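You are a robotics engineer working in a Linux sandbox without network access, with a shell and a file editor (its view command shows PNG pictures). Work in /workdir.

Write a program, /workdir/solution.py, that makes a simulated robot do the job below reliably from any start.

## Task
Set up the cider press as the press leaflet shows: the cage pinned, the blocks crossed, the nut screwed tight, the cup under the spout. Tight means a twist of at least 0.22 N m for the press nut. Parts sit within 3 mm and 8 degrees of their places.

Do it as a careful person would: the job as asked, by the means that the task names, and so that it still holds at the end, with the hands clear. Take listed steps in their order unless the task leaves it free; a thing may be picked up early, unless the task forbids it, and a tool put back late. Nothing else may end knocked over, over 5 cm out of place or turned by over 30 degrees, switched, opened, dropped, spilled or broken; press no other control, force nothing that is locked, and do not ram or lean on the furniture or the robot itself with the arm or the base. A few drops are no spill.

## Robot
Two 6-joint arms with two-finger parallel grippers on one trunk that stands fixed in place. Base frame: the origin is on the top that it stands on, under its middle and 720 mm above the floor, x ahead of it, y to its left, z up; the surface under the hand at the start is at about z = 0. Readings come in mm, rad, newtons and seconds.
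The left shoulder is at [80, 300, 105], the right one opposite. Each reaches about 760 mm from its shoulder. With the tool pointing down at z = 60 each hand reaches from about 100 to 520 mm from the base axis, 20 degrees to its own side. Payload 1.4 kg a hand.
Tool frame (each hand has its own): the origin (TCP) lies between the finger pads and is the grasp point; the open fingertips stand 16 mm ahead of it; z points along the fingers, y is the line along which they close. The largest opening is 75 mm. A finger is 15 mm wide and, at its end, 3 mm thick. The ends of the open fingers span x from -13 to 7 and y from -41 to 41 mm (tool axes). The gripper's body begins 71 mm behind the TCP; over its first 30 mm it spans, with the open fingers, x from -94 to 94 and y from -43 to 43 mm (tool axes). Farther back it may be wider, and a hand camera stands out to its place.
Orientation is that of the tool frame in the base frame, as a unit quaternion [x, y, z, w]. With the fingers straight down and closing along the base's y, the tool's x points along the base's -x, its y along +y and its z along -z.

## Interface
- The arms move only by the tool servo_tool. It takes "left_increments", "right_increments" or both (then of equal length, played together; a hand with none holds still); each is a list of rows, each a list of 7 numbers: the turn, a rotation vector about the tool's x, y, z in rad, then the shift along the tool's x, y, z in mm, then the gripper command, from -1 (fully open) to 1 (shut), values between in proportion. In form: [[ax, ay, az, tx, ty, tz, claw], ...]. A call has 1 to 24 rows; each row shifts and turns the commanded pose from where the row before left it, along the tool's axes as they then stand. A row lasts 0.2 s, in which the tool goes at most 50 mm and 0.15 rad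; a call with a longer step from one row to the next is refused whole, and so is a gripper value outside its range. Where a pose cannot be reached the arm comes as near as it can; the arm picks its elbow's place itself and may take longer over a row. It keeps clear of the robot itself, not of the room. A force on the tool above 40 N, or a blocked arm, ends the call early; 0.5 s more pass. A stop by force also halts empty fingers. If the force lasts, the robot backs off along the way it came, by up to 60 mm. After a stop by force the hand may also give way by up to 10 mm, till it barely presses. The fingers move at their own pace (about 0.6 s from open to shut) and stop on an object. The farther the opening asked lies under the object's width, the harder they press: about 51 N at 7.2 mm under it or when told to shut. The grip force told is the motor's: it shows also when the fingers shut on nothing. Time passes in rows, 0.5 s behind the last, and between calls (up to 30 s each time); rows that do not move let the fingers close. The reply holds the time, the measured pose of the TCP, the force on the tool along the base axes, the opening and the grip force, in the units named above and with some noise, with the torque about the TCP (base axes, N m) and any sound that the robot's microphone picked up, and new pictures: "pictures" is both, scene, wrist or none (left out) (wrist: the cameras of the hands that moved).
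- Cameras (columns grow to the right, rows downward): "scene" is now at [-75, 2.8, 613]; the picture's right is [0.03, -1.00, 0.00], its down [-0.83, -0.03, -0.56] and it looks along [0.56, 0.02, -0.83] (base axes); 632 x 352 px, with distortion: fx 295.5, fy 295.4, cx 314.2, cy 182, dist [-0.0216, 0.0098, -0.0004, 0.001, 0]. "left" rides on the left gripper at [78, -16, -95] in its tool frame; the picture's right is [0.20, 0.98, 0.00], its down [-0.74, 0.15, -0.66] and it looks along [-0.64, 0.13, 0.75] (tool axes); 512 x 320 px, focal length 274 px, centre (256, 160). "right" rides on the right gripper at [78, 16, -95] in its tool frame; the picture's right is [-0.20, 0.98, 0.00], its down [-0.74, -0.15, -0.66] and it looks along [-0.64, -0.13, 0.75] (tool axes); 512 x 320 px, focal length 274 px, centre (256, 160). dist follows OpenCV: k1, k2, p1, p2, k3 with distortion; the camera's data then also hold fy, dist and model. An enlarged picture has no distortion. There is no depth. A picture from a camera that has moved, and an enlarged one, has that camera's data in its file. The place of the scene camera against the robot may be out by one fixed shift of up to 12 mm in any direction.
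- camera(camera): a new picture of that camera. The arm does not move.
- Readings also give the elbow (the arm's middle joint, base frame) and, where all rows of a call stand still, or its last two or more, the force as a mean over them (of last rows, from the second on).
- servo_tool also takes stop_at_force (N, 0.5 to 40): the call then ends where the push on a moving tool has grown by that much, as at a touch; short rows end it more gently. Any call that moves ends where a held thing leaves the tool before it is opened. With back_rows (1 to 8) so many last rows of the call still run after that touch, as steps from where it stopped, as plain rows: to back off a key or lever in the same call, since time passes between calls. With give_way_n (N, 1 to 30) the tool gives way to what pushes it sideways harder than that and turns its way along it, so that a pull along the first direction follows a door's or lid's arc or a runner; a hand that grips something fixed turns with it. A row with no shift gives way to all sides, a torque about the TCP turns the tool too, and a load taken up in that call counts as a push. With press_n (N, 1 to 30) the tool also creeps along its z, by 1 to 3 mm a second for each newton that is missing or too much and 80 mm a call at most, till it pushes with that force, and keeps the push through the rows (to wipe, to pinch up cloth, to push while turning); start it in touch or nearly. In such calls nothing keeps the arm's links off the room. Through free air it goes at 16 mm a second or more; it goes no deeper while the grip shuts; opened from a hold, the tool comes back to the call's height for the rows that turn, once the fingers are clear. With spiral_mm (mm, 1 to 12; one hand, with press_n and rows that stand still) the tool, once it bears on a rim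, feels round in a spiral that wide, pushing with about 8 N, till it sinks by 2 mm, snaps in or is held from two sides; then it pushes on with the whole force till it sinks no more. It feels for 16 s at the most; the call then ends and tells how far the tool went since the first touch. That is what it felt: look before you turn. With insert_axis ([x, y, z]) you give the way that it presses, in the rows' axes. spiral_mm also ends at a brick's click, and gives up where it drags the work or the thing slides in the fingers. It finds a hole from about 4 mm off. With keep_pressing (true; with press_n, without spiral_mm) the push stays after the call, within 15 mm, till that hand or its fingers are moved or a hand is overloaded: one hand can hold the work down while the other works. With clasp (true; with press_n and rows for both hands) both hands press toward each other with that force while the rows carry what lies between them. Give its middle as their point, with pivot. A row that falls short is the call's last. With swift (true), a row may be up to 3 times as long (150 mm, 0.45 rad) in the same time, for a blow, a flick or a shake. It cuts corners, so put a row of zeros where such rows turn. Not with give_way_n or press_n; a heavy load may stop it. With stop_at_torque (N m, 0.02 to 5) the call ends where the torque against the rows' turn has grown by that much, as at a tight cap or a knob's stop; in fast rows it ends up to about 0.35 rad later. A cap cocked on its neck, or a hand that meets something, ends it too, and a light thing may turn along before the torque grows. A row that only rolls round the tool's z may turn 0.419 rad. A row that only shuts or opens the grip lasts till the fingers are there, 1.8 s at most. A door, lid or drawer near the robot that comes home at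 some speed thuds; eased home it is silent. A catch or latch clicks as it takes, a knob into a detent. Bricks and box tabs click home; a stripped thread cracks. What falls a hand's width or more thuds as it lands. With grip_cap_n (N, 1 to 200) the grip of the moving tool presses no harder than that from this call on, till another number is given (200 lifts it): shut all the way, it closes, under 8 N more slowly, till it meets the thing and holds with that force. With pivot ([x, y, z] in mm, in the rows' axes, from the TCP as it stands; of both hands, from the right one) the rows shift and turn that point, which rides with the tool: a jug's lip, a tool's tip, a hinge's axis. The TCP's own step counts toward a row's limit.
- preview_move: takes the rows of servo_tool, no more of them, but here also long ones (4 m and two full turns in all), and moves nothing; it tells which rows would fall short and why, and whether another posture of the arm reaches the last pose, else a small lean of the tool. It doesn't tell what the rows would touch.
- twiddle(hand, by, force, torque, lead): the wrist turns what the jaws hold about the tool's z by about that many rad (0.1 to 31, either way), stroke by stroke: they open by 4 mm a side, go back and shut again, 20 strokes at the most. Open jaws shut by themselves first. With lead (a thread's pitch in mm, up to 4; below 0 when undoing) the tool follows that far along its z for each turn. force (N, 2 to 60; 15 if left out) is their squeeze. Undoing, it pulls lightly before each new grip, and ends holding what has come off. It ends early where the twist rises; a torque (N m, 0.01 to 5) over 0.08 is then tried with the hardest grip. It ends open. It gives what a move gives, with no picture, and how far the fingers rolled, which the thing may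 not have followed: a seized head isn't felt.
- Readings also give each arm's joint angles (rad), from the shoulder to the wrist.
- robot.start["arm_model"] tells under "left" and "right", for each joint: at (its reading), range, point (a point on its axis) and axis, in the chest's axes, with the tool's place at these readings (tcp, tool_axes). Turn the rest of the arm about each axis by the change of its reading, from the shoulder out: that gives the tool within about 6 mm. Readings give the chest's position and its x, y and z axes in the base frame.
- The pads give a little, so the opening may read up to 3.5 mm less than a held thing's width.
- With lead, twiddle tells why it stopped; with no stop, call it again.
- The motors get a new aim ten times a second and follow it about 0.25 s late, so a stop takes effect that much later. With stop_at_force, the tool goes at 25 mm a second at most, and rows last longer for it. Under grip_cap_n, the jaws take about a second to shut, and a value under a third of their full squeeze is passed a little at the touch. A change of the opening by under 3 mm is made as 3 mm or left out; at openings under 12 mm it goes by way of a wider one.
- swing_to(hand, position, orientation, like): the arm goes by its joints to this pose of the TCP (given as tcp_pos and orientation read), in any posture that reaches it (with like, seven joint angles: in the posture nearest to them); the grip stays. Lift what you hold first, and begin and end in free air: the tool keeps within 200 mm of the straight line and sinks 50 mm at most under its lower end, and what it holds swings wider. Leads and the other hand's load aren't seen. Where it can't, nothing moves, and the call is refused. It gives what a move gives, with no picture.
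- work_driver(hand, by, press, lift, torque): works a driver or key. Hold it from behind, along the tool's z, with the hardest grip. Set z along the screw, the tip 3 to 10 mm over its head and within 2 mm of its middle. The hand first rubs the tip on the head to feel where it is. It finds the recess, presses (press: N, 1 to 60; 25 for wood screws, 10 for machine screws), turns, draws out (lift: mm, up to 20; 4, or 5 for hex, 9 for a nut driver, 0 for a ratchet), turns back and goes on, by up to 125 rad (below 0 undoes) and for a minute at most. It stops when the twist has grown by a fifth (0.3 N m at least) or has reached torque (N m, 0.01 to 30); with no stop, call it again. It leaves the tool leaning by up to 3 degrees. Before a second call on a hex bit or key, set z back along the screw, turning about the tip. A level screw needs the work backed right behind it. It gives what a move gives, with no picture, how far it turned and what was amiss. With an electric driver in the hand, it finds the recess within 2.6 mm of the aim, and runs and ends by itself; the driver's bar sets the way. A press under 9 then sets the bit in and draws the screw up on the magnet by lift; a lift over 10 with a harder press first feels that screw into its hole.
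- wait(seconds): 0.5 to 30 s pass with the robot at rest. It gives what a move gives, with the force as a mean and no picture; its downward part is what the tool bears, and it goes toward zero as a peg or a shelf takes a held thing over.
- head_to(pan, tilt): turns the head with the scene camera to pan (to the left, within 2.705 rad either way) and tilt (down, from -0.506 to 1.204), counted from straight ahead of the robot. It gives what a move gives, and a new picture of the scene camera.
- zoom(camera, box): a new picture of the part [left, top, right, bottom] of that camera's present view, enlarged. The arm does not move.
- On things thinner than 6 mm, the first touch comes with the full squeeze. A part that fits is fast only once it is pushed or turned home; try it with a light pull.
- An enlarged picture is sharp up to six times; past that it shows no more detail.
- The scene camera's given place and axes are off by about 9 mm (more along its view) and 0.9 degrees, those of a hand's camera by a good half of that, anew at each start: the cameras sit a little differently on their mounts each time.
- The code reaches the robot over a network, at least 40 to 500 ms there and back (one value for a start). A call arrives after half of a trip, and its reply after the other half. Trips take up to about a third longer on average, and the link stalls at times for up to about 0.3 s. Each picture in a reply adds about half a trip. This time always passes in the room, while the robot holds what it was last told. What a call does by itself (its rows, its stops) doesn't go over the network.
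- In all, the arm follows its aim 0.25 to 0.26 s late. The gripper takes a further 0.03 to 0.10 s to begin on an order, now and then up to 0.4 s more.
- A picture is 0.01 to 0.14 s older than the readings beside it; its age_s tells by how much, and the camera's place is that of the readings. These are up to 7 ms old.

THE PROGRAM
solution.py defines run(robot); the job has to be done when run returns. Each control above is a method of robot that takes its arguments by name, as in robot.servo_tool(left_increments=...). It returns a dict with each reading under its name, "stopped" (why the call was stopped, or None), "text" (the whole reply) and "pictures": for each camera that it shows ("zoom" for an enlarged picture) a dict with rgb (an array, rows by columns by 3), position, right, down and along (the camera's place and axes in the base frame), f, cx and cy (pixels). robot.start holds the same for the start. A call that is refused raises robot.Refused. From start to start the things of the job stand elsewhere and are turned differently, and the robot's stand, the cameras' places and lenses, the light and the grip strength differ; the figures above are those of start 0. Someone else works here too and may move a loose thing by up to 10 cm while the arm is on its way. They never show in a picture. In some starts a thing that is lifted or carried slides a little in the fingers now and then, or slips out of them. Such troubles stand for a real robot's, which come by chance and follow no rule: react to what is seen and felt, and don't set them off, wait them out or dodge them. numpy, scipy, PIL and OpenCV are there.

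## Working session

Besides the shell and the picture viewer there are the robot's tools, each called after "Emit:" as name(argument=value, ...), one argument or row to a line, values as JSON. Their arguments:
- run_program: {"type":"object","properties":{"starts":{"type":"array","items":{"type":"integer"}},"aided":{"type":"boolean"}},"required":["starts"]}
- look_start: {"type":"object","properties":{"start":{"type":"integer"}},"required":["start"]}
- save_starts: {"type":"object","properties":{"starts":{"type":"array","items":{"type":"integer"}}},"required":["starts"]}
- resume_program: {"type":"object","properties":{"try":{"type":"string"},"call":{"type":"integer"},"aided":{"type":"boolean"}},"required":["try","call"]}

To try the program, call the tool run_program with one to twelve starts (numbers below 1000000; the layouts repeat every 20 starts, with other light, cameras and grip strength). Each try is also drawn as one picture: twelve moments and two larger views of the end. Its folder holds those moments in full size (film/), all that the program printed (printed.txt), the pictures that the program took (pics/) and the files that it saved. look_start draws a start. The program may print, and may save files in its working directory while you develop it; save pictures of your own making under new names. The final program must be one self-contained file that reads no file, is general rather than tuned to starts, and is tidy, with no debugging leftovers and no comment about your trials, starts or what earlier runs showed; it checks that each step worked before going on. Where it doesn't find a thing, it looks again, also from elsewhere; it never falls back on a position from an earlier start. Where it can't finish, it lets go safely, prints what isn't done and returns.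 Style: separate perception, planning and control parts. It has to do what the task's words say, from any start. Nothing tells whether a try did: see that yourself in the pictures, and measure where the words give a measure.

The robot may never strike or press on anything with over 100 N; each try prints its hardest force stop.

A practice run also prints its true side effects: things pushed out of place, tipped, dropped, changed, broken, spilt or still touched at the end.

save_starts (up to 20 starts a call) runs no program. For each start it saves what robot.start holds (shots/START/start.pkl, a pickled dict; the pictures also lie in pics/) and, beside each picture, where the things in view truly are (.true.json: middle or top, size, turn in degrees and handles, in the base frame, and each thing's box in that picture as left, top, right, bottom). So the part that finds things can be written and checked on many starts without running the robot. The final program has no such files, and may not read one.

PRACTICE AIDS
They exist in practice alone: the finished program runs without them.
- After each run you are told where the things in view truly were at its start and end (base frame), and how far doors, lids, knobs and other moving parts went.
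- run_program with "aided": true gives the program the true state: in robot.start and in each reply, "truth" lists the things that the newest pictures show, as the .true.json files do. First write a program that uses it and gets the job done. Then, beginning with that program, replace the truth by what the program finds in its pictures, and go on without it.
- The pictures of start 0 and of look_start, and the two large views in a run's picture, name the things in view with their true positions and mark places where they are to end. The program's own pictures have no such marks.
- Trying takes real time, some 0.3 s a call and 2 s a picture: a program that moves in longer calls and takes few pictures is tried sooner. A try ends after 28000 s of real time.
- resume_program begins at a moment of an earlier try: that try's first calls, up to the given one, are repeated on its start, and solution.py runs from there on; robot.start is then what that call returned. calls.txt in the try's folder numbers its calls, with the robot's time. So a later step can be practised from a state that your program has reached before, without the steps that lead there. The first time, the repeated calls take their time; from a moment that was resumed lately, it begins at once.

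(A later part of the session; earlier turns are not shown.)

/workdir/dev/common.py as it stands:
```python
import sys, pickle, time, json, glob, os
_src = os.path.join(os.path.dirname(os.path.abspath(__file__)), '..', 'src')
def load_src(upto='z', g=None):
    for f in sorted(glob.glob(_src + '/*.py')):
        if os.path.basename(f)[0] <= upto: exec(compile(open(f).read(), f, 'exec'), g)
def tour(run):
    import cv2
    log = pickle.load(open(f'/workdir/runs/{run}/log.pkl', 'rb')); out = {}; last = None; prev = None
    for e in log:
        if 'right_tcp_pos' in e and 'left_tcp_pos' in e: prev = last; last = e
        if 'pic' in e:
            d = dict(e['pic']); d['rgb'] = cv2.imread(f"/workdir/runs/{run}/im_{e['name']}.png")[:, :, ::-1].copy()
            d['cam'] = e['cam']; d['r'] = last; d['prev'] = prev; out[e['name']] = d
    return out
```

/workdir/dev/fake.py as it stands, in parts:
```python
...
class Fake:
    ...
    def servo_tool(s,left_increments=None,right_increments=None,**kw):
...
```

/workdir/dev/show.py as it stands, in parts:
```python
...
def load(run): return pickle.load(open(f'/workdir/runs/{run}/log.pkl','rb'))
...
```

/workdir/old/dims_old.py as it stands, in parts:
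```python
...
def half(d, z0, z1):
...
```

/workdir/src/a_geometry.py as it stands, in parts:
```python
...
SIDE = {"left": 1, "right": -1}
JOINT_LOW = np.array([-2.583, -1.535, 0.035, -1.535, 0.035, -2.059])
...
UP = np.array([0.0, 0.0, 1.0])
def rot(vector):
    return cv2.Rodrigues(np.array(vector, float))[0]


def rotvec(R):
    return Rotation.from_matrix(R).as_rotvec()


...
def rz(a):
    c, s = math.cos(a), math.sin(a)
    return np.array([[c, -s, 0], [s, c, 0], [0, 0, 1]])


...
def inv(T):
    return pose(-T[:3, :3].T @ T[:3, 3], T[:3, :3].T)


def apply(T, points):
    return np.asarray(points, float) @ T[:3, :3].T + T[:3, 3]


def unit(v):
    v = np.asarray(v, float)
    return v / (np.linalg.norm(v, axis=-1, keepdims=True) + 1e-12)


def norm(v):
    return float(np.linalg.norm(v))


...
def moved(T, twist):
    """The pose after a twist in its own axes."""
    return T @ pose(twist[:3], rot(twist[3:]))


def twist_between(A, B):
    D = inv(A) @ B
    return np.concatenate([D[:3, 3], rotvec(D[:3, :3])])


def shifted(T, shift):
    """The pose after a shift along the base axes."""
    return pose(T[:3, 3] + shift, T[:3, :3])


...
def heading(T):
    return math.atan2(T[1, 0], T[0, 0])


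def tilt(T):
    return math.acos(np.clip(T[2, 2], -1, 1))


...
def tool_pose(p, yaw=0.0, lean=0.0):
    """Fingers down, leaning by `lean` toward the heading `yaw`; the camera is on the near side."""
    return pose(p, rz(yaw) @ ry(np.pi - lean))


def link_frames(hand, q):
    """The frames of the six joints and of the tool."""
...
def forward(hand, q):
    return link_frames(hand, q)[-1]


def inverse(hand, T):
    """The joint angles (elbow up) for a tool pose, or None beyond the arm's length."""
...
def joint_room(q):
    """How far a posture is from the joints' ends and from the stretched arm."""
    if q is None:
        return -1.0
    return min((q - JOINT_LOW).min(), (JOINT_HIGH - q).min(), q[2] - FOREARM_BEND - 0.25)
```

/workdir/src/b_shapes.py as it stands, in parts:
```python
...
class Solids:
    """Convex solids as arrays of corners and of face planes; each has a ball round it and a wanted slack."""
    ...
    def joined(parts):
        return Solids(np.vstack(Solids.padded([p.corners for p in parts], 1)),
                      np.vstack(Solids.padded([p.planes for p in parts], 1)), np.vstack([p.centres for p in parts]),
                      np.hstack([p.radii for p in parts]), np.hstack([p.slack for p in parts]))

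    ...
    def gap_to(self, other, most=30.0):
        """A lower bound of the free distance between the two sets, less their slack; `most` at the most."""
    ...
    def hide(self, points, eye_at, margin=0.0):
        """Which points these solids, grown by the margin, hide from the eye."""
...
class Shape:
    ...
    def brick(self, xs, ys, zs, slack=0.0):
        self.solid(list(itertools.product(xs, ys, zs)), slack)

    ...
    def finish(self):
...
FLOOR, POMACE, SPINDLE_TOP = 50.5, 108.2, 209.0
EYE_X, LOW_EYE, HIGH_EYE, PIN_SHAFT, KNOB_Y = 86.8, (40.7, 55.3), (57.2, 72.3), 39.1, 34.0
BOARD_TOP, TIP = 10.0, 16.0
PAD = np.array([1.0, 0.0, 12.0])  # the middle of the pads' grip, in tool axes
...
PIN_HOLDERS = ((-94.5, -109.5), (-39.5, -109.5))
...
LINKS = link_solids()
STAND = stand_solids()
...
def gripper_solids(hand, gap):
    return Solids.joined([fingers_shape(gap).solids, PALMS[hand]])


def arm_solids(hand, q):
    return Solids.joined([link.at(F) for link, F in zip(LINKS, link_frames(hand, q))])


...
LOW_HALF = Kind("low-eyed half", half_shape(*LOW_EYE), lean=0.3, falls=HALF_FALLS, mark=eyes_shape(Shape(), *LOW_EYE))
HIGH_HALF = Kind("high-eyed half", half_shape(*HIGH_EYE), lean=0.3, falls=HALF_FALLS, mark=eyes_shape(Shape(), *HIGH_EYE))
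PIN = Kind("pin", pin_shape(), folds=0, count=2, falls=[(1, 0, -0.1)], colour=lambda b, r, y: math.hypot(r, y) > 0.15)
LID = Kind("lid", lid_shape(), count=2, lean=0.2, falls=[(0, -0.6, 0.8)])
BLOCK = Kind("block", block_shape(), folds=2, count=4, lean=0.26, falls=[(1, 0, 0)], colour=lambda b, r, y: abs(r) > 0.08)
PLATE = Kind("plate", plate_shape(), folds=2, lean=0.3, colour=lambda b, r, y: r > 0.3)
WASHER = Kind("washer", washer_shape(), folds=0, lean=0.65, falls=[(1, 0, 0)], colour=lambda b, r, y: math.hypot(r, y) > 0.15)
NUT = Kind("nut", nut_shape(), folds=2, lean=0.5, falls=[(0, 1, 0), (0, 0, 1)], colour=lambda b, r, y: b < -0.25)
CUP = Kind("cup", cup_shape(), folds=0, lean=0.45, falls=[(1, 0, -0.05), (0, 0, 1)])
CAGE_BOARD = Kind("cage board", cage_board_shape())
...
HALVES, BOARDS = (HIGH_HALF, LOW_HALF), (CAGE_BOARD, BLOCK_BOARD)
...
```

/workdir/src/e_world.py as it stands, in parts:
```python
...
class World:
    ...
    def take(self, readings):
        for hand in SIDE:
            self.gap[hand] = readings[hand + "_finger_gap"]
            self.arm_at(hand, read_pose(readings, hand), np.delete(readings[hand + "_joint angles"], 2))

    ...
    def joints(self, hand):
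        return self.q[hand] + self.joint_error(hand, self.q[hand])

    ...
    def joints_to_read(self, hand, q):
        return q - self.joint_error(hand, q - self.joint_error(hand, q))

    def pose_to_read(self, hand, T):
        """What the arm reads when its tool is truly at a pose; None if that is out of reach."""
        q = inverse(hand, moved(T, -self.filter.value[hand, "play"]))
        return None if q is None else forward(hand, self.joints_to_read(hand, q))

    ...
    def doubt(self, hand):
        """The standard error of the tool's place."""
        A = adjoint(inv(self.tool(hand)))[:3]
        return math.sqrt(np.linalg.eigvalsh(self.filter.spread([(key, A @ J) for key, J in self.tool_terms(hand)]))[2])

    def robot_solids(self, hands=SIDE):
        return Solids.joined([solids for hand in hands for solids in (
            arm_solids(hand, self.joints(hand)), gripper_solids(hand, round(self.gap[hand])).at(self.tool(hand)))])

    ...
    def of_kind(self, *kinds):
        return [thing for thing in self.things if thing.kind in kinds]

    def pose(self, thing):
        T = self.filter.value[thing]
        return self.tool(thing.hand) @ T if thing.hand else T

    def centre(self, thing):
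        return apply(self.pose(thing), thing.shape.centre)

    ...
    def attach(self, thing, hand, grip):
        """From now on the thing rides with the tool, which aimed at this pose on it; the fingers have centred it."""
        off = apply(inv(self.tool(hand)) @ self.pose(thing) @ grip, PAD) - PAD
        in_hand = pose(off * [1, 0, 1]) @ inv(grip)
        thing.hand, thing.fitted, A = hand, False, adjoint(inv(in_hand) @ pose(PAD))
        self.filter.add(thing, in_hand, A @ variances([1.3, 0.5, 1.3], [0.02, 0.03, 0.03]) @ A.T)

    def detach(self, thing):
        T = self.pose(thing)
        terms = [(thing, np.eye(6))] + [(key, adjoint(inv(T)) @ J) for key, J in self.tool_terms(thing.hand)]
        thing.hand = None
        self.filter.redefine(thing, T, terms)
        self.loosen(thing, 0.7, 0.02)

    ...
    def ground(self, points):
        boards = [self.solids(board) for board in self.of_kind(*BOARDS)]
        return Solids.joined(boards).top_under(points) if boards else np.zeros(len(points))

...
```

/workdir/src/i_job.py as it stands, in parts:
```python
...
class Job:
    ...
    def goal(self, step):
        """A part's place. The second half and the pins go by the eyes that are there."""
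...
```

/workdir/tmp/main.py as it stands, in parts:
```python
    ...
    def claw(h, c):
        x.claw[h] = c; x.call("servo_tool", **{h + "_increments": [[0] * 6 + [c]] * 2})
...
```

View /workdir/runs/005_start7/im_la_0.png

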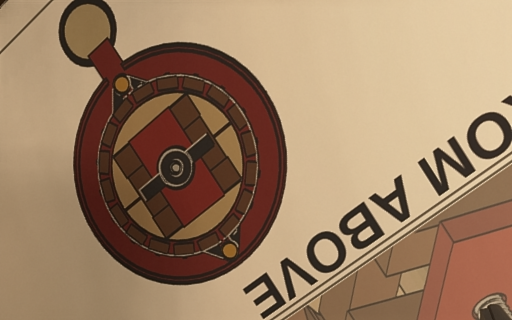

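View /workdir/runs/008_start13/film.png

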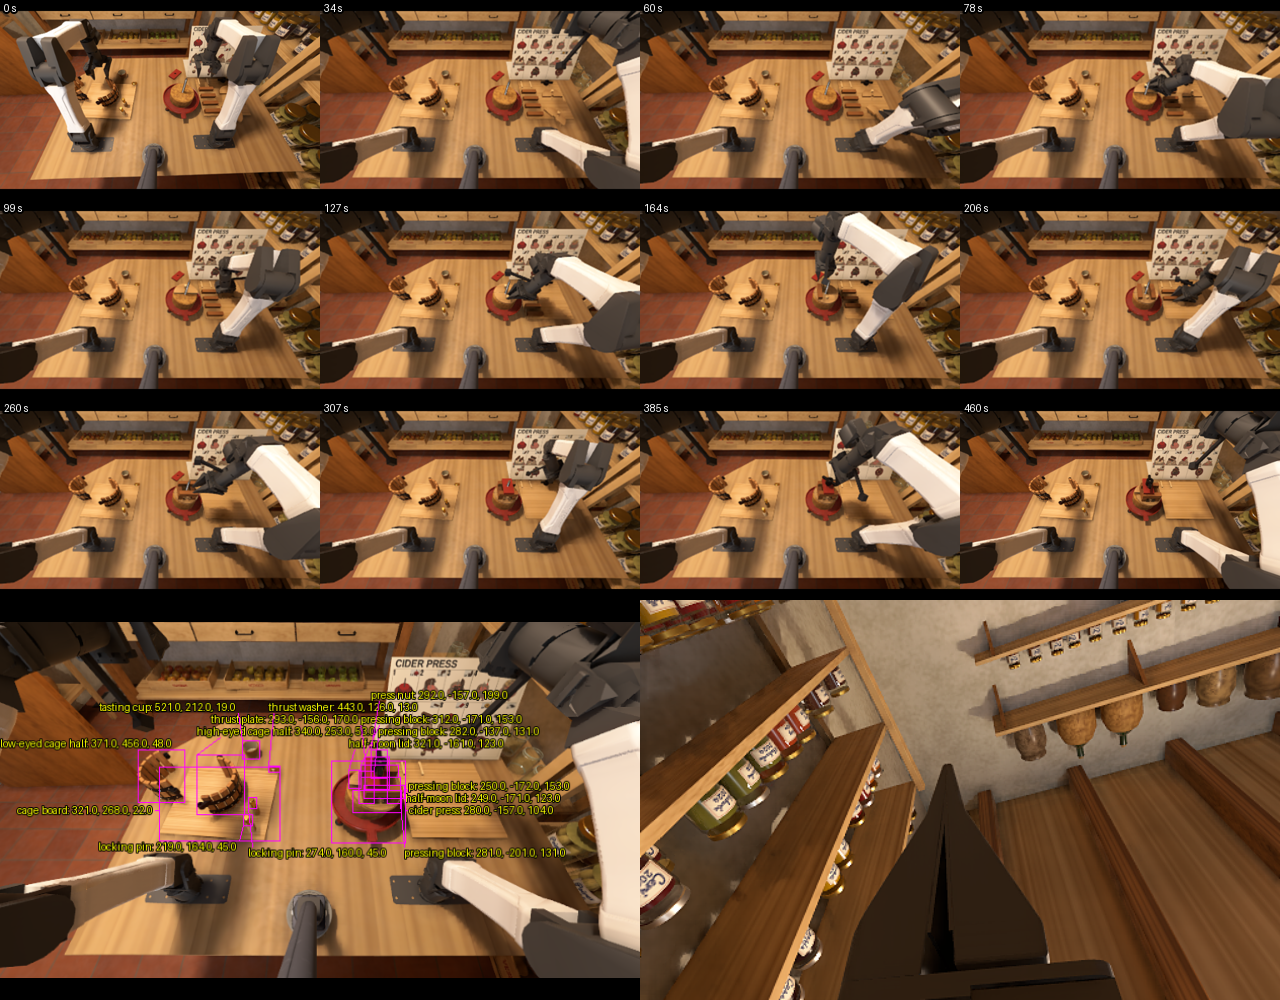

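```bash
cd /workdir && python3 dev/show.py 008_start13 0 60 | cut -c1-170; python3 - <<'E'
import pickle
L,E=pickle.load(open('/workdir/runs/008_start13/log.pkl','rb'))
print([ (k,v) for k,v in L[20][2].items() if k not in('truth','pictures')])
print(L[-1][2].get('truth',[])[:3])
print([c[2].get('text') for c in L if c[2].get('stopped')][:1])
E
```

```text
  0 start 
    0 >begin 
  1 servo_ t2 l n6 d69.4 -> [400.1 294.6 181.8] F[6. 0. 4.] gap 74.9
  2 servo_ t4 l n10 d234.9 -> [358.6 302.  406.7] F[ 1.  1. -1.] gap 74.9
  3 servo_ t6 r n6 d69.4 -> [ 399.4 -296.2  190.2] F[ 6. -0.  5.] gap 74.9
  4 servo_ t9 r n11 d226.2 -> [ 358.3 -298.9  406.9] F[1. 0. 0.] gap 74.9
  5 head_t pan=0.0  tilt=1.0
  6 zoom   camera=scene
  7 zoom   camera=scene
  8 zoom   camera=scene
  9 zoom   camera=scene
 10 zoom   camera=scene
 11 zoom   camera=scene
 12 zoom   camera=scene
 13 servo_ t26 l n16 d413.3 -> [213.   23.4 147.8] F[-0.  3. -1.] gap 74.9
 14 camera camera=left
 15 servo_ t30 l n17 d63.2 -> [148.   27.6 135.4] F[ 1. -5.  3.] gap 74.9
 16 camera camera=left
 17 servo_ t34 l n15 d486.1 -> [366.9 284.6 420. ] F[-1.  2.  1.] gap 74.9
 18 servo_ t38 r n17 d372.8 -> [ 175.2 -483.4  120. ] F[ 1. -0.  0.] gap 74.9
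 19 camera camera=right
 20 servo_ t42 r n13 d293.5 -> [ 132.3 -143.8  125.8] F[ 0. -3. -3.] gap 74.9
 21 camera camera=right
    21 >do a lid
    21 >take 
 22 servo_ t48 r n21 d266.9 -> [ 241.5 -369.9  146.1] F[ 1.  1. -0.] gap 30.8
 23 servo_ t51 r n10 d125.6 -> [ 193.7 -463.    97. ] F[-1.  2.  0.] gap 30.8
 24 camera camera=right
 25 servo_ t53 r n6 d41.0 -> [ 219.6 -455.5   65.5] F[-1. -4. -0.] gap 30.8
 26 camera camera=right
 27 servo_ t54 r n2 d2.6 -> [ 222.3 -453.6   66.4] F[-0.  2.  0.] gap 30.8
 28 servo_ t56 r n8 d23.9 -> [ 222.9 -460.2   46.9] F[-0.  0.  2.] gap 30.8 stop_at_force=18.0
 29 servo_ t57 r n2 d4.9 -> [ 221.2 -457.1   42.6] F[ 1. -0.  3.] gap 30.8
 30 servo_ t58 r n1 d0.0 -> [ 221.2 -456.9   42.9] F[1. 0. 1.] gap 14.4 grip_cap_n=200.0
 31 servo_ t60 r n6 d29.6 -> [ 220.7 -455.1   68. ] F[ 1.  0. -2.] gap 14.4
 32 camera camera=right
    32 >lower lid
 33 servo_ t64 r n16 d363.5 -> [ 338.8 -162.9  189.4] F[-2. -2. -2.] gap 14.4
 34 camera camera=right
 35 servo_ t66 r n3 d2.8 -> [ 342.4 -161.2  190.5] F[ 1. -1.  0.] gap 14.4
 36 servo_ t68 r n8 d25.9 -> [ 328.3 -161.2  168.7] F[ 2.  0. -0.] gap 14.4 stop_at_force=18.0
 37 camera camera=right
 38 servo_ t69 r n2 d1.5 -> [ 326.4 -161.6  168.8] F[1. 1. 1.] gap 14.4
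 39 servo_ t70 r n2 d2.8 -> [ 327.8 -163.5  168. ] F[-3.  1. -2.] gap 14.4
 40 servo_ t72 r n8 d26.1 -> [ 328.8 -164.7  144.3] F[-2.  1.  0.] gap 14.4 stop_at_force=18.0
 41 camera camera=right
 42 servo_ t73 r n2 d4.0 -> [ 328.4 -161.6  142.2] F[ 2. -1. -2.] gap 14.4
 43 servo_ t74 r n1 d2.6 -> [ 327.9 -162.2  140.7] F[-3.  2. -2.] gap 14.4
 44 camera camera=right
 45 servo_ t75 r n1 d1.8 -> [ 327.4 -162.2  140.7] F[-0.  0. -1.] gap 14.4
 46 servo_ t76 r n1 d1.8 -> [ 328.5 -164.3  140.7] F[-2.  3. -2.] gap 14.4
 47 camera camera=right
 48 servo_ t77 r n2 d2.9 -> [ 327.9 -162.8  141.8] F[ 1. -1.  0.] gap 14.4
 49 servo_ t78 r n1 d1.5 -> [ 328.3 -164.   141.8] F[ 4. -1.  2.] gap 14.4
 50 servo_ t79 r n3 d7.3 -> [ 327.2 -164.   137.3] F[0. 1. 1.] gap 14.4 stop_at_force=18.0
 51 camera camera=right
 52 servo_ t80 r n1 d0.0 -> [ 328.2 -164.   136.9] F[ 0. -0.  1.] gap 21.4
 53 servo_ t83 r n10 d61.6 -> [ 318.9 -191.1  189. ] F[-1.  1. -0.] gap 21.4
 54 camera camera=right
 55 zoom   camera=scene
    55 >do a lid
    55 >take 
 56 servo_ t88 r n21 d181.1 -> [ 315.3 -351.4  101.1] F[-4.  1. -3.] gap 31.6
 57 servo_ t92 r n13 d114.1 -> [ 375.6 -447.6  104.5] F[ 3. -0.  2.] gap 31.6
 58 camera camera=right
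 59 servo_ t94 r n6 d45.3 -> [ 377. -465.   66.] F[-1.  0.  1.] gap 31.6
 60 camera camera=right
[('stopped', None), ('clock', 42.1), ('left_tcp_pos', [366.8, 284.8, 420.1]), ('left_orientation', [0.002, 0.755, -0.038, 0.654]), ('left_ft_force', [0.2, -0.6, 0.2]), ('left_wrist_torque', [-0.05, 0.04, -0.05]), ('left_finger_gap', 74.9), ('left_grip_force', 0.0), ('left_joint angles', [0.021, -0.536, 0.0, 1.63, 0.618, 1.531, 0.051]), ('left_elbow', [-55.0, 301.7, 331.9]), ('right_tcp_pos', [132.3, -143.8, 125.8]), ('right_orientation', [-0.048, 0.979, 0.005, 0.199]), ('right_ft_force', [0.3, -2.6, -2.7]), ('right_wrist_torque', [-0.02, 0.05, 0.0]), ('right_finger_gap', 74.9), ('right_grip_force', 0.1), ('right_joint angles', [1.272, -0.469, 0.0, 2.168, 1.29, 1.944, 1.143]), ('right_elbow', [31.0, -395.0, 340.1]), ("right joints allow a turn about the tool's z of", [0.873, -3.665]), ('chest position', [0.0, 0.1, 105.1]), ('chest axes', [[1.0, 0.0, 0.0], [0.0, 1.0, 0.0], [0.0, 0.0, 1.0]]), ('head pan, tilt', [0.0, 1.0])]
[{'name': 'low-eyed cage half', 'centre': [371.0, 456.0, 48.0], 'size': [84.0, 190.0, 85.0], 'yaw': -60.0, 'tilt': 6, 'foot_top_z': [-5.0, 100.0]}, {'name': 'high-eyed cage half', 'centre': [340.0, 253.0, 53.0], 'size': [84.0, 190.0, 85.0], 'yaw': -94.0, 'tilt': 0, 'foot_top_z': [10.0, 95.0]}, {'name': 'locking pin', 'centre': [219.0, 164.0, 45.0], 'size': [17.0, 17.0, 70.0], 'yaw': -94.0, 'tilt': 0, 'foot_top_z': [10.0, 80.0]}]
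[]
```

```bash
cd /workdir && python3 - <<'E'
import pickle,glob,numpy as np
np.set_printoptions(precision=2,suppress=True,linewidth=170)
for r in sorted(glob.glob('runs/008*')):
    L,E=pickle.load(open(r+'/log.pkl','rb'))
    for i,c in enumerate(L):
        if c[2].get('stopped'): print(r[-7:],i,c[2]['stopped'][:150],c[2]['right_finger_gap'],c[2]['left_finger_gap'])
    t=np.array([c[2]['right_wrist_torque'] for c in L if 'right_increments' in c[1] and 'clock' in c[2]])
    print(r,len(t),t.mean(0),t.std(0),abs(t).max(0), L[-1][2].get('clock'))
E
cat runs/008_start13/printed.txt | cut -c1-300 | head; ls shots/2 shots/2/pics; python3 -c "
import json,glob
print(json.load(open(glob.glob('/workdir/shots/2/pics/*scene*.true.json')[0])))" | cut -c1-600; cat dev/plan0.py | head -40
```

```text
runs/008_start10 82 [0.   0.01 0.  ] [0.04 0.05 0.04] [0.13 0.13 0.12] None
runs/008_start11 22 [-0.01  0.   -0.  ] [0.05 0.06 0.06] [0.12 0.14 0.11] None
runs/008_start13 184 [-0.01  0.01 -0.01] [0.06 0.07 0.03] [0.23 0.32 0.1 ] None
runs/008_start4 42 [-0.02  0.01 -0.  ] [0.05 0.05 0.03] [0.17 0.14 0.08] None
_start6 91 stopped in row 6 (right hand): the held thing left the tool; the commanded pose is now the measured one 27.5 75.1
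runs/008_start6 55 [-0.01  0.01 -0.01] [0.05 0.06 0.05] [0.16 0.15 0.12] None
runs/008_start7 56 [-0.02  0.01 -0.01] [0.05 0.05 0.04] [0.12 0.14 0.14] None
11 no washer is found within reach
11 no washer is found within reach
shots/2:
pics
start.pkl

shots/2/pics:
000_left.json
000_left.png
000_left.true.json
000_right.json
000_right.png
000_right.true.json
000_scene.json
000_scene.png
000_scene.true.json
{'time_s': 0.0, 'things': [{'name': 'low-eyed cage half', 'centre': [408.0, 371.0, 53.0], 'size': [84.0, 190.0, 85.0], 'yaw': 91.0, 'tilt': 0, 'foot_top_z': [10.0, 95.0], 'box': [154, 160, 199, 213]}, {'name': 'high-eyed cage half', 'centre': [367.0, 253.0, 53.0], 'size': [84.0, 190.0, 85.0], 'yaw': -85.0, 'tilt': 0, 'foot_top_z': [10.0, 95.0], 'box': [192, 164, 234, 224]}, {'name': 'locking pin', 'centre': [260.0, 148.0, 45.0], 'size': [17.0, 17.0, 70.0], 'yaw': -85.0, 'tilt': 0, 'foot_top_z': [10.0, 80.0], 'box': [242, 215, 251, 226]}, {'name': 'half-moon lid', 'centre': [249.0, -528.0, 26.0
import sys; sys.path.insert(0,'/workdir/dev')
from common import *
load_src('g', globals())
np.set_printoptions(precision=2, suppress=True, linewidth=170)
BY={k.name:k for k in KINDS}
def world_of(sid):
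    W=World(pickle.load(open(f'/workdir/shots/{sid}/start.pkl','rb')))
    for n,T in pickle.load(open(f'/workdir/tmp/lay{sid}.pkl','rb')): W.add(BY[n],T)
    for t in W.things:
        if t.kind in PARTS:
            pts=apply(W.pose(t),t.shape.skin); W.filter.value[t]=shifted(W.pose(t),-UP*(pts[:,2]-W.ground(pts).clip(max=17 if t.kind is PLATE else 10)).min())
    return W
if __name__=='__main__':
  print({k.name:len(grips(k)) for k in PARTS}, forward('right',PARK)[:3,3])
  for sid in map(int,sys.argv[1:]):
    W=world_of(sid); P=Planner(W); press=W.pose(W.of_kind(PRESS)[0]); print('--',sid,press[:3,3]); used=[]
    for st in leaflet_steps():
        G=press@st.place; cands=[t for t in W.of_kind(st.kind) if t not in used]
        if not cands: print('   none',st.name); continue
        th=cands[0]; used.append(th); line=''
        for n in range(3):
            t0=time.time(); site=Site(P,th,[G@s for s in (turns(24) if st.kind is NUT else spins(st.kind))],st.way@G[:3,:3].T,RELEASE_ROOM)
            tr=P.transfer(th,site)
            if tr is None: line+=' NO PLAN pick %d place %d'%tuple(len(cheapest([s],[(h,g) for h in SIDE for g in grips(th.kind)],count=3)) for s in (P.pick_site(th),site)); break
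            c=apply(tr.grip.tool,PAD); line+=' | %s %.1f L%.0f at%s %.1fs'%(tr.hand[0],tr.cost,np.degrees(np.arcsin(-tr.grip.tool[2,0])),c.round(0)[:2],time.time()-t0)
            if tr.spot is None: break
            line+=' via %s %.0f'%(tr.spot[:2,3].round(0),np.degrees(heading(tr.spot))); W.filter.value[th]=tr.spot
        print('   %-10s'%st.name[-10:],line) if 'via' in line or 'NO' in line or tr.cost>2.2 else 0; W.filter.value[th]=G
```

```bash
cd /workdir && cat > src/g_plan.py <<'E'


# ======================================================================================
# Planning: grips, places and routes
# ======================================================================================

PARK = np.array([0.0, -0.55, 1.65, 0.65, np.pi / 2, 0.0])
PICK_ROOM, RELEASE_ROOM = 16, 6  # how much wider than the thing the fingers open
HUB, STIR_RADIUS, FINGERTIP = 31, 32.0, np.array([1.3, 0.0, TIP])


class Trouble(Exception):
    """A step did not go as planned."""


def room_solids():
    """The table top and the shelves beside it."""
    s = Shape()
    s.brick((-300, 900), (-900, 900), (-200, 0), slack=-2.5)
    s.brick((-300, 900), (-900, -650), (0, 900))
    return Solids.joined([s.finish().solids, STAND])


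ROOM = room_solids()


def turns(count):
    return [pose(R=rz(2 * np.pi * n / count)) for n in range(count)]


def spins(kind):
    """The turns after which a thing is the same for the hand."""
    return turns(kind.folds or 24)


def upright(T):
    return tilt(T) < 0.8


class Grip:
    """A way to hold a thing: the tool's pose in the thing's frame, and the width between the pads."""

    def __init__(self, tool, width, cost=0.0):
        self.tool, self.width, self.cost = tool, width, cost

    def opening(self, room):
        return min(round(self.width + room), 75)


def holds(kind):
    """Where the pads may take a thing: (point, heading of the fingers' flat side, width, cost)."""
    if kind in HALVES:
        return [((70.26 * math.cos(a), 70.26 * math.sin(a), 85 - depth), a + side, 10, 0.7 * (a - np.pi / 2) ** 2 + 3 / depth)
                for a in np.radians(np.arange(10, 180, 20)) for side in (np.pi / 2, -np.pi / 2) for depth in (8, 11)]
    if kind is LID:
        return [((0, KNOB_Y, 21.5), heading(T), 15, 0) for T in turns(24)]
    if kind is BLOCK:
        return [((x, 0, z), 0, 22, (x / 45) ** 2 + z / 30) for x in range(-36, 37, 6) for z in (13, 16.5)]
    if kind is PLATE:
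        return [((x, 0, 6.5), 0, 48, (x / 30) ** 2) for x in (0, 10, -10, 20, -20, 30, -30, 38, -38)]
    if kind is NUT:
        return ([((0, 0, 15), yaw, HUB, yaw ** 2) for yaw in (0, 0.25, -0.25, 0.5, -0.5)]
                + [((x, 0, 16), 0, 9.6, 1.0) for x in (31, -31)])
    height, width = {PIN: (62, 17), WASHER: (5.5, 35), CUP: (27, 56)}[kind]
    return [((0, 0, height), 0, width, 0)]


@functools.lru_cache(None)
def grips(kind, steep=False):
    """The grips on a kind of thing. The steep ones serve to stand up what has fallen over."""
    found, most = [], 66 if steep else 48
    for ((x, y, z), yaw, width, cost), lean in itertools.product(holds(kind), np.radians(np.arange(-most, most + 1, 6))):
        under_pad = 5.7 * abs(math.sin(lean)) + 4 * math.cos(lean)
        tool = tool_pose([x, y, max(z, under_pad + 1.2)], yaw, lean) @ pose(-PAD)
        if gripper_solids("left", width + 1).at(tool).gap_to(kind.shape.solids, 2) > -1.2:
            found.append(Grip(tool, width, cost + (lean - 0.1) ** 2))
    return found


def swung(q, angle):
    """The posture with the whole arm swung up about the shoulder."""
    return np.maximum(q - [0, angle, 0, 0, 0, 0], np.minimum(JOINT_LOW + 0.6, q))


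def raised(hand, q, height):
    """The posture with the pads straight above where they are. Higher up, the tool has to lean outward for that."""
    frames = link_frames(hand, q)
    pads, across = frames[-1] @ pose(PAD), frames[0][:3, 1]
    for lean, room in ((0, 0.15), (height / 800, 0.1), (height / 400, 0.03)):
        higher = inverse(hand, pose(pads[:3, 3] + height * UP, rot(-across * lean) @ pads[:3, :3]) @ pose(-PAD))
        if joint_room(higher) > min(room, joint_room(q) - 0.02):
            return higher
    return swung(q, height / 350)


def near_pose(T, grip):
    """From here the open hand goes straight to a grip on a thing at this pose."""
    tool, away = T @ grip.tool, 1.2 * UP + T[:3, 2]
    return shifted(tool, 24 * unit(away - (away @ tool[:3, 1]) * tool[:3, 1]))


def hover_pose(hand, near):
    """From here the hand's camera has a good view of what lies before the fingers."""
    back, q = near @ pose([0, 0, -42]), inverse(hand, near)
    return back if q is None or posture_cost(inverse(hand, back)) < np.inf else forward(hand, raised(hand, q, 38))


def posture_cost(q):
    room = joint_room(q)
    if room < 0.06 or abs(q[4] - np.pi / 2) > 1.1:
        return np.inf
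    return 12 * max(0.25 - room, 0) ** 2 + 0.15 * (q[4] - np.pi / 2) ** 2 + 0.03 * q[5] ** 2 + 0.6 * max(1.1 - q[2], 0)


def clearance(hand, q, gap, obstacles, load=None, most=30.0):
    """The free room round an arm and its load, which is given in tool axes."""
    frames = link_frames(hand, q)
    links = [link.at(F) for link, F in zip(LINKS, frames)]
    front = [solids.at(frames[-1]) for solids in (gripper_solids(hand, gap), load) if solids]
    room = min(solids.gap_to(obstacles, most) for solids in front + [Solids.joined(links[1:])])
    for own, spare in ((Solids.joined(links[:2]), 6), (links[2], -2)):
        room = min(room, *(solids.gap_to(own, most - spare) + spare for solids in front))
    return room


def stirring(nut, R, angle):
    """The tool's pose with the shut fingers' tip on the circle of the nut's wings, just under them."""
    return pose(nut[:3, 3] + rz(angle) @ [STIR_RADIUS, 0, 10] - R @ FINGERTIP, R)


class Site:
    """Where a thing is taken up or put down.

    goal: gives its pose there, by the latest estimate; spins: the turns of that pose that do as well;
    way: the shifts by which it comes or goes, the farthest first; room: how much wider than it the fingers open;
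    landmarks: the things that the goal goes by.
    """

    def __init__(self, planner, thing, goal, way, room, turned=None, landmarks=()):
        self.thing, self.goal, self.way, self.room, self.landmarks = thing, goal, way, room, landmarks
        self.spins, self.planner = turned or spins(thing.kind), planner
        self.poses = [goal() @ spin for spin in self.spins]
        self.obstacles = {hand: planner.obstacles(hand, [thing]) for hand in SIDE}
        self.reach, self.best = functools.lru_cache(None)(self.reach), functools.lru_cache(None)(self.best)

    def reach(self, hand, grip):
        """The poses that the arm reaches with this grip, as (cost, index), the cheapest first."""
        found = []
        for index, T in enumerate(self.poses):
            tool, cost = T @ grip.tool, 0.0
            if tool[2, 2] < -0.38:
                for spot in (shifted(tool, self.way[0]), shifted(tool, 24 * UP), tool):
                    cost = max(cost, posture_cost(inverse(hand, spot))) if cost < np.inf else cost
                found.append((cost + self.planner.reluctance(hand, tool) if cost < np.inf else cost, index))
        return sorted(f for f in found if f[0] < np.inf)

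    def bound(self, hand, grip):
        return min(self.reach(hand, grip), default=[np.inf])[0]

    def clearance(self, hand, grip, T):
        tool, near, own = T @ grip.tool, near_pose(T, grip), self.thing.shape.solids.at(T)
        wide, least = grip.opening(self.room), 8.0
        checks = [(tool, wide, 0)] + [(shifted(tool, shift), round(grip.width), 0) for shift in self.way]
        for spot, gap, wanted in checks + [(near, wide, 2), (hover_pose(hand, near), wide, 5)]:
            q = inverse(hand, spot)
            least = min(least, -9 if q is None else clearance(hand, q, gap, self.obstacles[hand], most=14) - wanted)
            if least < -4:
                return least
        return min(least, *(gripper_solids(hand, wide).at(spot).gap_to(own, 8) + 1.5 for spot in (tool, near)))

    def best(self, hand, grip, least=-1.0):
        """The cost and the index of the pose with which this grip does best here, with at least so much room."""
        best = (np.inf, None)
        for cost, index in self.reach(hand, grip):
            if cost >= best[0]:
                break
            room = self.clearance(hand, grip, self.poses[index])
            cost += 0.06 * max(5 - room, 0) ** 2 if room > least else np.inf
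            best = min(best, (cost, index), key=lambda b: b[0])
        return best


def cheapest(sites, choices, limit=np.inf, count=1):
    """The few (cost, hand, grip) that do best at all these sites."""
    bounds = []
    for hand, grip in choices:
        bound = grip.cost
        for site in sites:
            bound += site.bound(hand, grip) if bound < limit else 0
        bounds.append((bound, hand, grip))
    found = []
    for bound, hand, grip in sorted(bounds, key=lambda b: b[0]):
        if bound >= (found[-1][0] if len(found) == count else limit):
            break
        cost = grip.cost
        for site in sites:
            cost += site.best(hand, grip)[0] if cost < limit else 0
        if cost < limit:
            found = sorted(found + [(cost, hand, grip)], key=lambda f: f[0])[:count]
    return found


class Transfer:
    """One hand takes a thing from a site; `spot` is where it puts it down to take it anew, if it has to."""

    def __init__(self, cost, hand, grip, pick, spot=None):
        self.cost, self.hand, self.grip, self.thing, self.spot = cost, hand, grip, pick.thing, spot
        self.spin, self.way = pick.spins[pick.best(hand, grip)[1]], pick.way


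class Planner:
    REGRIP_COST = 1.6

    def __init__(self, world):
        self.world, self.shunned = world, []

    def reluctance(self, hand, tool):
        """The extra cost of a tool pose like those at which something has gone wrong."""
        twists = [twist_between(T, tool) for other, T in self.shunned if other == hand and norm((T - tool)[:3, 3]) < 35]
        return sum(2.0 for twist in twists if norm(twist[3:]) < 0.25)

    def obstacles(self, hand, apart=(), parked=True):
        """What an arm has to keep clear of. The other arm counts as parked, or else as it stands."""
        world, other = self.world, next(h for h in SIDE if h != hand)
        parts = [ROOM] + ([arm_solids(other, PARK)] if parked else [world.robot_solids([other])])
        for thing in world.things:
            if thing not in apart and not thing.hand:
                solids = world.solids(thing)
                solids.slack = solids.slack - 2.5 * (thing.kind in BOARDS)
                parts.append(solids)
        return Solids.joined(parts)

    # ---- bringing things from place to place

    def lift(self, kind, T):
        """The shifts by which a thing leaves a place on the table or in a holder, the farthest first."""
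        return [55 * T[:3, 2], 36 * T[:3, 2], 15 * T[:3, 2]] if kind is PIN and upright(T) else [30 * UP]

    def pick_site(self, thing, way=None):
        T = self.world.pose(thing)
        return Site(self, thing, lambda: T, self.lift(thing.kind, T) if way is None else way, PICK_ROOM)

    def spot_site(self, thing, spot, room):
        return Site(self, thing, lambda: spot, self.lift(thing.kind, spot), room)

    def spots(self, thing):
        """Free and level places where a thing may be put down: a few for each heading. A pin needs a holder."""
        world, shape = self.world, thing.shape
        others = Solids.joined([STAND] + [world.solids(t) for t in world.things if t is not thing and t.kind not in BOARDS])
        if thing.kind is PIN:
            holders = [world.pose(board) @ pose([*at, BOARD_TOP]) for board in world.of_kind(CAGE_BOARD) for at in PIN_HOLDERS]
            yield from (T for T in holders if shape.solids.at(T).gap_to(others) > 5)
            return
        grid = np.array([[x, y, 0.0] for x in range(150, 500, 25) for y in range(-450, 451, 25)])
        foot = shape.skin[shape.skin[:, 2] < 5][::3]
        for turn in turns(12)[:12 // (thing.kind.folds or 12)]:
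            taken = []
            for middle, count in (([290, 40, 0], 3), ([250, -330, 0], 5), (world.centre(thing) * [1, 1, 0], 6)):
                for point in grid[np.argsort(np.linalg.norm(grid - middle, axis=1))[:200]]:
                    if len(taken) < count and all(norm(point - other) > 60 for other in taken):
                        T = shifted(turn, point - apply(turn, shape.centre * [1, 1, 0]))
                        if shape.solids.at(shifted(T, 5 * UP)).gap_to(others, 16) > 15:
                            heights = np.array([world.ground(apply(T, foot) + 10 * spin[:3, 0]) for spin in turns(4)])
                            if np.ptp(heights) < 2.5:
                                taken.append(point)
                                yield shifted(T, heights.mean() * UP)

    def choices(self, thing):
        return [(hand, grip) for hand in SIDE for grip in grips(thing.kind, not upright(self.world.pose(thing)))]

    def taking(self, pick):
        """The best way just to take a thing; None if there is none."""
        return next((Transfer(*found, pick) for found in cheapest([pick], self.choices(pick.thing))), None)

    def transfer(self, pick, place):
        """The best way to bring a thing to a site, with a stop on the table if need be; None if there is none."""
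        thing, choices = pick.thing, self.choices(pick.thing)
        best = next((Transfer(*found, pick) for found in cheapest([place, pick], choices)), None)
        if best and (thing.kind is PIN or best.cost < self.REGRIP_COST + 1):
            return best
        firsts, seconds = ([found for hand in SIDE for found in cheapest([site], [c for c in choices if c[0] == hand], count=14)]
                           for site in (pick, place))
        for spot in self.spots(thing) if firsts and seconds else ():
            limit = (best.cost if best else np.inf) - self.REGRIP_COST
            site = self.spot_site(thing, spot, PICK_ROOM)
            for later, _, _ in cheapest([site, place], [f[1:] for f in seconds], limit - min(f[0] for f in firsts)):
                for cost, hand, grip in cheapest([site, pick], [f[1:] for f in firsts], limit - later):
                    best = Transfer(cost + later + self.REGRIP_COST, hand, grip, pick, spot)
        return best

    def aside(self, thing, grip, preferred=()):
        """A site where a held thing can be put down; None if there is none."""
        sites = (self.spot_site(thing, spot, RELEASE_ROOM) for spot in itertools.chain(preferred, self.spots(thing)))
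        return next((site for site in sites if site.best(thing.hand, grip)[0] < 4), None)

    # ---- turning the nut

    def stir(self, nut):
        """The hand and the tool's orientation with which a fingertip can go round the nut."""
        T, found = self.world.pose(nut), []
        for hand, turn, lean in itertools.product(SIDE, (0, 0.3, -0.3, 0.6, -0.6), (0.45, 0.55, 0.7)):
            R = tool_pose([0, 0, 0], math.atan2(T[1, 3] - 300 * SIDE[hand], T[0, 3] - 60) + turn, lean)[:3, :3]
            postures = [inverse(hand, shifted(stirring(T, R, a), z * UP)) for a in np.arange(8) * np.pi / 4 for z in (0, 30)]
            found.append((max(map(posture_cost, postures)) + 3 * lean + 0.3 * turn ** 2, hand, R, postures))
        for cost, hand, R, postures in sorted(found, key=lambda f: f[0]):
            obstacles = self.obstacles(hand, [nut])
            if cost < np.inf and all(clearance(hand, q, 0, obstacles, most=5) > 3 for q in postures):
                return hand, R
        raise Trouble("no finger can go round the nut")

    def stroke(self, nut):
        """How to take the nut by its hub so as to turn it farthest clockwise, and how far that is."""
        pick, step, found = self.pick_site(nut, [24 * UP]), 0.15, []
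        for hand, grip in self.choices(nut):
            for cost, index in pick.reach(hand, grip) if grip.width == HUB else ():
                tools = (pick.poses[index] @ pose(R=rz(-step * n)) @ grip.tool for n in range(1, 23))
                tools = list(itertools.takewhile(lambda T: posture_cost(inverse(hand, T)) < 0.7 > posture_cost(
                    inverse(hand, shifted(T, 24 * UP))), tools))
                found.append((cost + grip.cost, hand, grip, index, tools))
        best = (np.inf, None, 0.0)
        for cost, hand, grip, index, tools in sorted(found, key=lambda f: f[0] - 2 * step * len(f[4])):
            if cost - 2 * step * len(tools) < best[0] and pick.clearance(hand, grip, pick.poses[index]) > 1:
                free = list(itertools.takewhile(lambda T: all(clearance(
                    hand, inverse(hand, shifted(T, z * UP)), grip.opening(PICK_ROOM), pick.obstacles[hand], most=4) > 2
                    for z in (0, 24)), tools))
                if len(free) > 1 and cost - 2 * step * len(free) < best[0]:
                    best = (cost - 2 * step * len(free), (hand, grip, pick.spins[index]), step * len(free))
        if best[1] is None:
            raise Trouble("no grip can turn the nut")
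        return (*best[1], best[2])

    # ---- moving through free air

    def route(self, hand, goal, load=None):
        """The postures by which an arm gets to a goal posture, each with its share of the wanted room."""
        world = self.world
        start, obstacles = world.joints(hand), self.obstacles(hand, parked=False)
        solids = load and load.shape.solids.at(world.filter.value[load])
        wanted, gap = 16 + 2 * min(world.doubt(hand), 15), round(world.gap[hand])

        @functools.lru_cache(None)
        def room(q):
            return clearance(hand, np.array(q), gap, obstacles, solids, wanted)

        least, best = min(room(tuple(start)), room(tuple(goal)), 6) - 2, (np.inf, None)
        vias = [[(height, raised(hand, q, height)) for height in (0, 30, 60, 100, 150, 220)]
                + [(40 + 400 * angle, swung(q, angle)) for angle in (0.2, 0.4, 0.7, 1.2)] for q in (start, goal)]
        for (a, first), (b, second) in sorted(itertools.product(*vias), key=lambda pair: pair[0][0] + pair[1][0]):
            corners, cost, chain = [start, first, second, goal], 0.06 * (a + b), []
            for A, B in zip(corners, corners[1:]):
                steps = math.ceil(norm((B - A) * [500, 500, 400, 250, 200, 110]) / 18 - 0.01)
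                chain += [tuple(A + (B - A) * (n + 1) / steps) for n in range(steps)]
            for q in chain[2::4] + chain[::4] + chain[1::2]:
                if cost < best[0]:
                    cost += 14 * (1 - room(q) / wanted) ** 2 + 60 * (room(q) < least) if room(q) > min(least, 0) else np.inf
            best = min(best, (cost, chain), key=lambda c: c[0])
        if best[1] is None:
            raise Trouble("there is no free route")
        return [(np.array(q), room(q) / wanted) for q in best[1]]

    def view(self, hand, point, distance=330.0):
        """A posture with room to spare from which the hand's camera sees a point; None if there is none."""
        obstacles, mount = self.obstacles(hand), self.world.filter.value[hand, "mount"]
        outward = math.atan2(point[1] - 300 * SIDE[hand], point[0] - 60)
        others = [self.world.solids(t) for t in self.world.things if norm(self.world.centre(t) - point) > 60]
        blockers, found = Solids.joined(others + [STAND]), []
        for turn, lean, far in itertools.product((0, 0.5, -0.5, 1, -1, 1.6, -1.6), (0.15, 0.4, 0.65, -0.15), (1, 0.8, 1.25)):
            T = tool_pose([0, 0, 0], outward + turn, lean)
            T = shifted(T, point - apply(T @ mount, np.array([0, 0.2, 1]) * distance * far))
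            q = inverse(hand, T)
            if posture_cost(q) < np.inf and not blockers.hide(np.array([point]), apply(T, mount[:3, 3]))[0]:
                found.append((posture_cost(q) + 0.2 * abs(turn) + lean ** 2 + abs(far - 1), tuple(q)))
        wanted = 20 + 2 * min(self.world.doubt(hand), 15)
        return next((np.array(q) for _, q in sorted(found) if clearance(hand, np.array(q), 75, obstacles, most=60) > wanted), None)


# ======================================================================================
# Planning: the leaflet's steps
# ======================================================================================

LID_TOP, PLATE_TOP, NUT_SEAT = POMACE + 11.1, POMACE + 67.1, POMACE + 77.5
THREAD_START, PITCH = 196.0, 1.75
CUP_OUT, BLOCK_OUT = 140.5, 32.0
STACKED = (LID, BLOCK, PLATE, WASHER)


class Step:
    """One part's place in the frame of the press, and the shifts (in the part's frame) by which it gets there."""

    def __init__(self, name, kind, at, yaw, way):
        self.name, self.kind, self.place, self.way = name, kind, pose(at, rz(yaw)), np.array(way, float)
        self.spins = turns(24) if kind is NUT else spins(kind)
        self.tries = 0

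    def lies_on(self, other):
        return self.kind in STACKED and other.kind in STACKED and self.place[2, 3] > other.place[2, 3]

    def misfit(self, T, goal):
        """How far a part at this pose is from its goal: sideways, upward and in angle."""
        spin = self.nearest_spin(T, goal)
        points = [self.kind.shape.centre] + [(x, 0, 56) for x in (EYE_X, -EYE_X) if self.kind in HALVES]
        shifts = apply(T, points) - apply(goal @ spin, points)
        angle = norm(rotvec((inv(goal @ spin) @ T)[:3, :3])) if len(self.spins) < 3 else tilt(inv(goal) @ T)
        return np.linalg.norm(shifts[:, :2], axis=1).max(), shifts[0, 2], angle

    def nearest_spin(self, T, goal):
        return max(self.spins, key=lambda spin: np.trace(inv(goal @ spin) @ T))


def leaflet_steps():
    half_way, pin_way = [(0, 12, 78), (0, 12, 25), (0, 12, 4), (0, 0, 2.5)], [(0, 0, 64), (0, 0, 43), (0, 0, 20)]
    lid_way, block_way = [(0, 32, 56), (0, 0.5, 33), (0, 0.5, 6)], [(0, 14, 45), (0, 0, 27), (0, 0, 4)]
    pin_foot = FLOOR + HIGH_EYE[1] - PIN_SHAFT
    return [Step("the low-eyed cage half", LOW_HALF, (0, 0, FLOOR), 0, half_way),
            Step("the high-eyed cage half", HIGH_HALF, (0, 0, FLOOR), np.pi, half_way),
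            Step("the far locking pin", PIN, (EYE_X, 0, pin_foot), 0, pin_way),
            Step("the locking pin by the spout", PIN, (-EYE_X, 0, pin_foot), 0, pin_way),
            Step("the far lid", LID, (0, 0, POMACE), -np.pi / 2, lid_way),
            Step("the near lid", LID, (0, 0, POMACE), np.pi / 2, lid_way),
            Step("the left lower block", BLOCK, (0, BLOCK_OUT, LID_TOP), 0, block_way),
            Step("the right lower block", BLOCK, (0, -BLOCK_OUT, LID_TOP), np.pi, block_way),
            Step("the far upper block", BLOCK, (BLOCK_OUT, 0, LID_TOP + 22), -np.pi / 2, block_way),
            Step("the near upper block", BLOCK, (-BLOCK_OUT, 0, LID_TOP + 22), np.pi / 2, block_way),
            Step("the thrust plate", PLATE, (0, 0, LID_TOP + 44), 0, [(0, 0, 64), (0, 0, 49), (0, 0, 28), (0, 0, 5)]),
            Step("the washer", WASHER, (0, 0, PLATE_TOP), 0, [(0, 0, 52), (0, 0, 37), (0, 0, 18), (0, 0, 4)]),
            Step("the press nut", NUT, (0, 0, THREAD_START + 0.7), 0, [(0, 0, 30), (0, 0, 15.5), (0, 0, 6)]),
            Step("the cup", CUP, (-CUP_OUT, 0, 0), 0, [(-28, 0, 70), (-28, 0, 3), (0, 0, 3)])]
E
cat > src/h_control.py <<'E'


# ======================================================================================
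# Control: moving the arms and the fingers
# ======================================================================================

FAST, CARRY, TURNING, STEADY, SLOW = 44.0, 32.0, 26.0, 12.0, 5.0  # mm a row; 330 mm count as one rad
MOST_ROWS, TOUCH = 24, 18.0
PAD_CORNERS = PAD + np.array([[20, 0, 0], [-20, 0, 0], [0, 25, 0], [0, -25, 0]])


def row_time(A, B, pace):
    twist = twist_between(A, B)
    return max(norm(twist[:3]), 330 * norm(twist[3:])) / pace


def paced(start, legs):
    """Poses a row apart, through legs (pose, pace), starting and ending gently. Also gives the legs left over."""
    poses, times = [start], [0.0]
    while legs and times[-1] < MOST_ROWS - 6:
        T, pace = legs[0]
        time, left = row_time(poses[-1], T, pace), MOST_ROWS - 4 - times[-1]
        poses.append(T if time <= left else moved(poses[-1], twist_between(poses[-1], T) * left / time))
        times.append(times[-1] + min(time, left) + 1e-9)
        legs = legs[1:] if time <= left else legs
    ramp = min(2.5, times[-1] / 2)
    middles = np.arange(math.ceil(times[-1] + ramp + 0.2)) + 0.5
    speeds = np.minimum(np.minimum(middles, middles[::-1]), max(ramp, 0.5))
    at = np.interp(np.cumsum(speeds) / speeds.sum() * times[-1], times, np.arange(len(times))).clip(max=len(times) - 1 - 1e-9)
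    return [moved(poses[int(a)], twist_between(poses[int(a)], poses[int(a) + 1]) * (a % 1)) for a in at], legs


class Arms:
    def __init__(self, robot, world):
        self.robot, self.world, self.readings = robot, world, robot.start
        self.claw = {hand: -1.0 for hand in SIDE}
        self.load = {hand: None for hand in SIDE}
        self.width = {hand: 0.0 for hand in SIDE}

    def play(self, hand, poses, **options):
        """Sends the arm through poses as it reads them, one a row. Tells whether it was stopped."""
        twists = [twist_between(A, B) for A, B in zip([self.world.read[hand]] + poses, poses)]
        rows = [[*map(float, twist[3:]), *map(float, twist[:3]), self.claw[hand]] for twist in twists]
        try:
            self.readings = self.robot.servo_tool(**{hand + "_increments": rows}, **options)
        except self.robot.Refused as refusal:
            raise Trouble(f"a move was refused ({refusal})")
        self.world.take(self.readings)
        thing, width, stopped = self.load[hand], self.width[hand], self.readings["stopped"] or ""
        if thing and ("left the tool" in stopped or self.world.gap[hand] < max(width - 7, width / 2)):
            self.unload(hand)
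            thing.fallen = True
            raise Trouble(f"the {thing.kind.name} slipped out of the fingers")
        return bool(stopped)

    def follow(self, hand, legs, **options):
        while legs:
            poses, legs = paced(self.world.read[hand], legs)
            if self.play(hand, poses, **options):
                return True
        return False

    def travel(self, hand, route):
        top = CARRY if self.load[hand] else FAST
        legs = [(forward(hand, self.world.joints_to_read(hand, q)), np.clip(top * room, STEADY, top)) for q, room in route]
        if self.follow(hand, legs) or (legs and norm((self.world.read[hand] - legs[-1][0])[:3, 3]) > 30):
            raise Trouble("the arm was stopped on its way")

    def glide(self, hand, poses, pace=STEADY, **options):
        """Moves the tool straight through true poses. Tells whether it was stopped."""
        poses = [self.world.pose_to_read(hand, T) for T in poses]
        if any(T is None for T in poses):
            raise Trouble("a pose is out of reach")
        return self.follow(hand, [(T, pace) for T in poses], **options)

    def miss(self, hand, T):
        """How far the load, or else the pads, are from where this tool pose has them. Height counts half."""
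        thing = self.load[hand]
        points = apply(self.world.filter.value[thing], thing.shape.hull) if thing else PAD_CORNERS
        shifts = (apply(self.world.tool(hand), points) - apply(T, points)) * [1, 1, 0.5]
        return norm(shifts) / math.sqrt(len(points))

    def settle(self, hand, T, within, most=9.0):
        """The joints are soft, so what is left of a move is made up for; in all by `most`, in case something is in
        the way. Tells whether the tool has about got there."""
        for _ in range(4):
            left = norm((self.world.tool(hand) - T)[:3, 3])
            most -= left
            if self.miss(hand, T) <= within or most < 0:
                break
            self.glide(hand, [T], SLOW)
        return self.miss(hand, T) < within + 1.3

    def twist(self, hand):
        """The twist that the hand reads about the upright through its pads."""
        lever = self.world.read[hand][:3, :3] @ PAD / 1000
        return abs((self.readings[hand + "_wrist_torque"] - np.cross(lever, self.readings[hand + "_ft_force"]))[2])

    def set_gap(self, hand, gap):
        self.claw[hand] = float(np.clip(1 - gap / 37.5, -1, 1))

    def move_fingers(self, hand, gap, **options):
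        self.set_gap(hand, gap)
        self.play(hand, [self.world.read[hand]], **options)

    def shut(self, hand, thing, grip):
        """Shuts the fingers on a thing that lies between them as the grip has it."""
        self.move_fingers(hand, 0, grip_cap_n=18.0 if thing.kind is CUP else 200.0)
        if not -5 < self.world.gap[hand] - grip.width < 3.5:
            raise Trouble(f"the fingers did not shut well on the {thing.kind.name}")

    def grasp(self, hand, thing, grip):
        self.shut(hand, thing, grip)
        self.world.attach(thing, hand, grip.tool)
        self.load[hand], self.width[hand] = thing, grip.width

    def grip(self, hand):
        """How the hand holds its load now."""
        return Grip(inv(self.world.filter.value[self.load[hand]]), self.width[hand])

    def unload(self, hand):
        self.world.detach(self.load[hand])
        self.load[hand] = None

    def release(self, hand):
        self.unload(hand)
        self.move_fingers(hand, self.width[hand] + RELEASE_ROOM)
E
```

```text
(no output)
```

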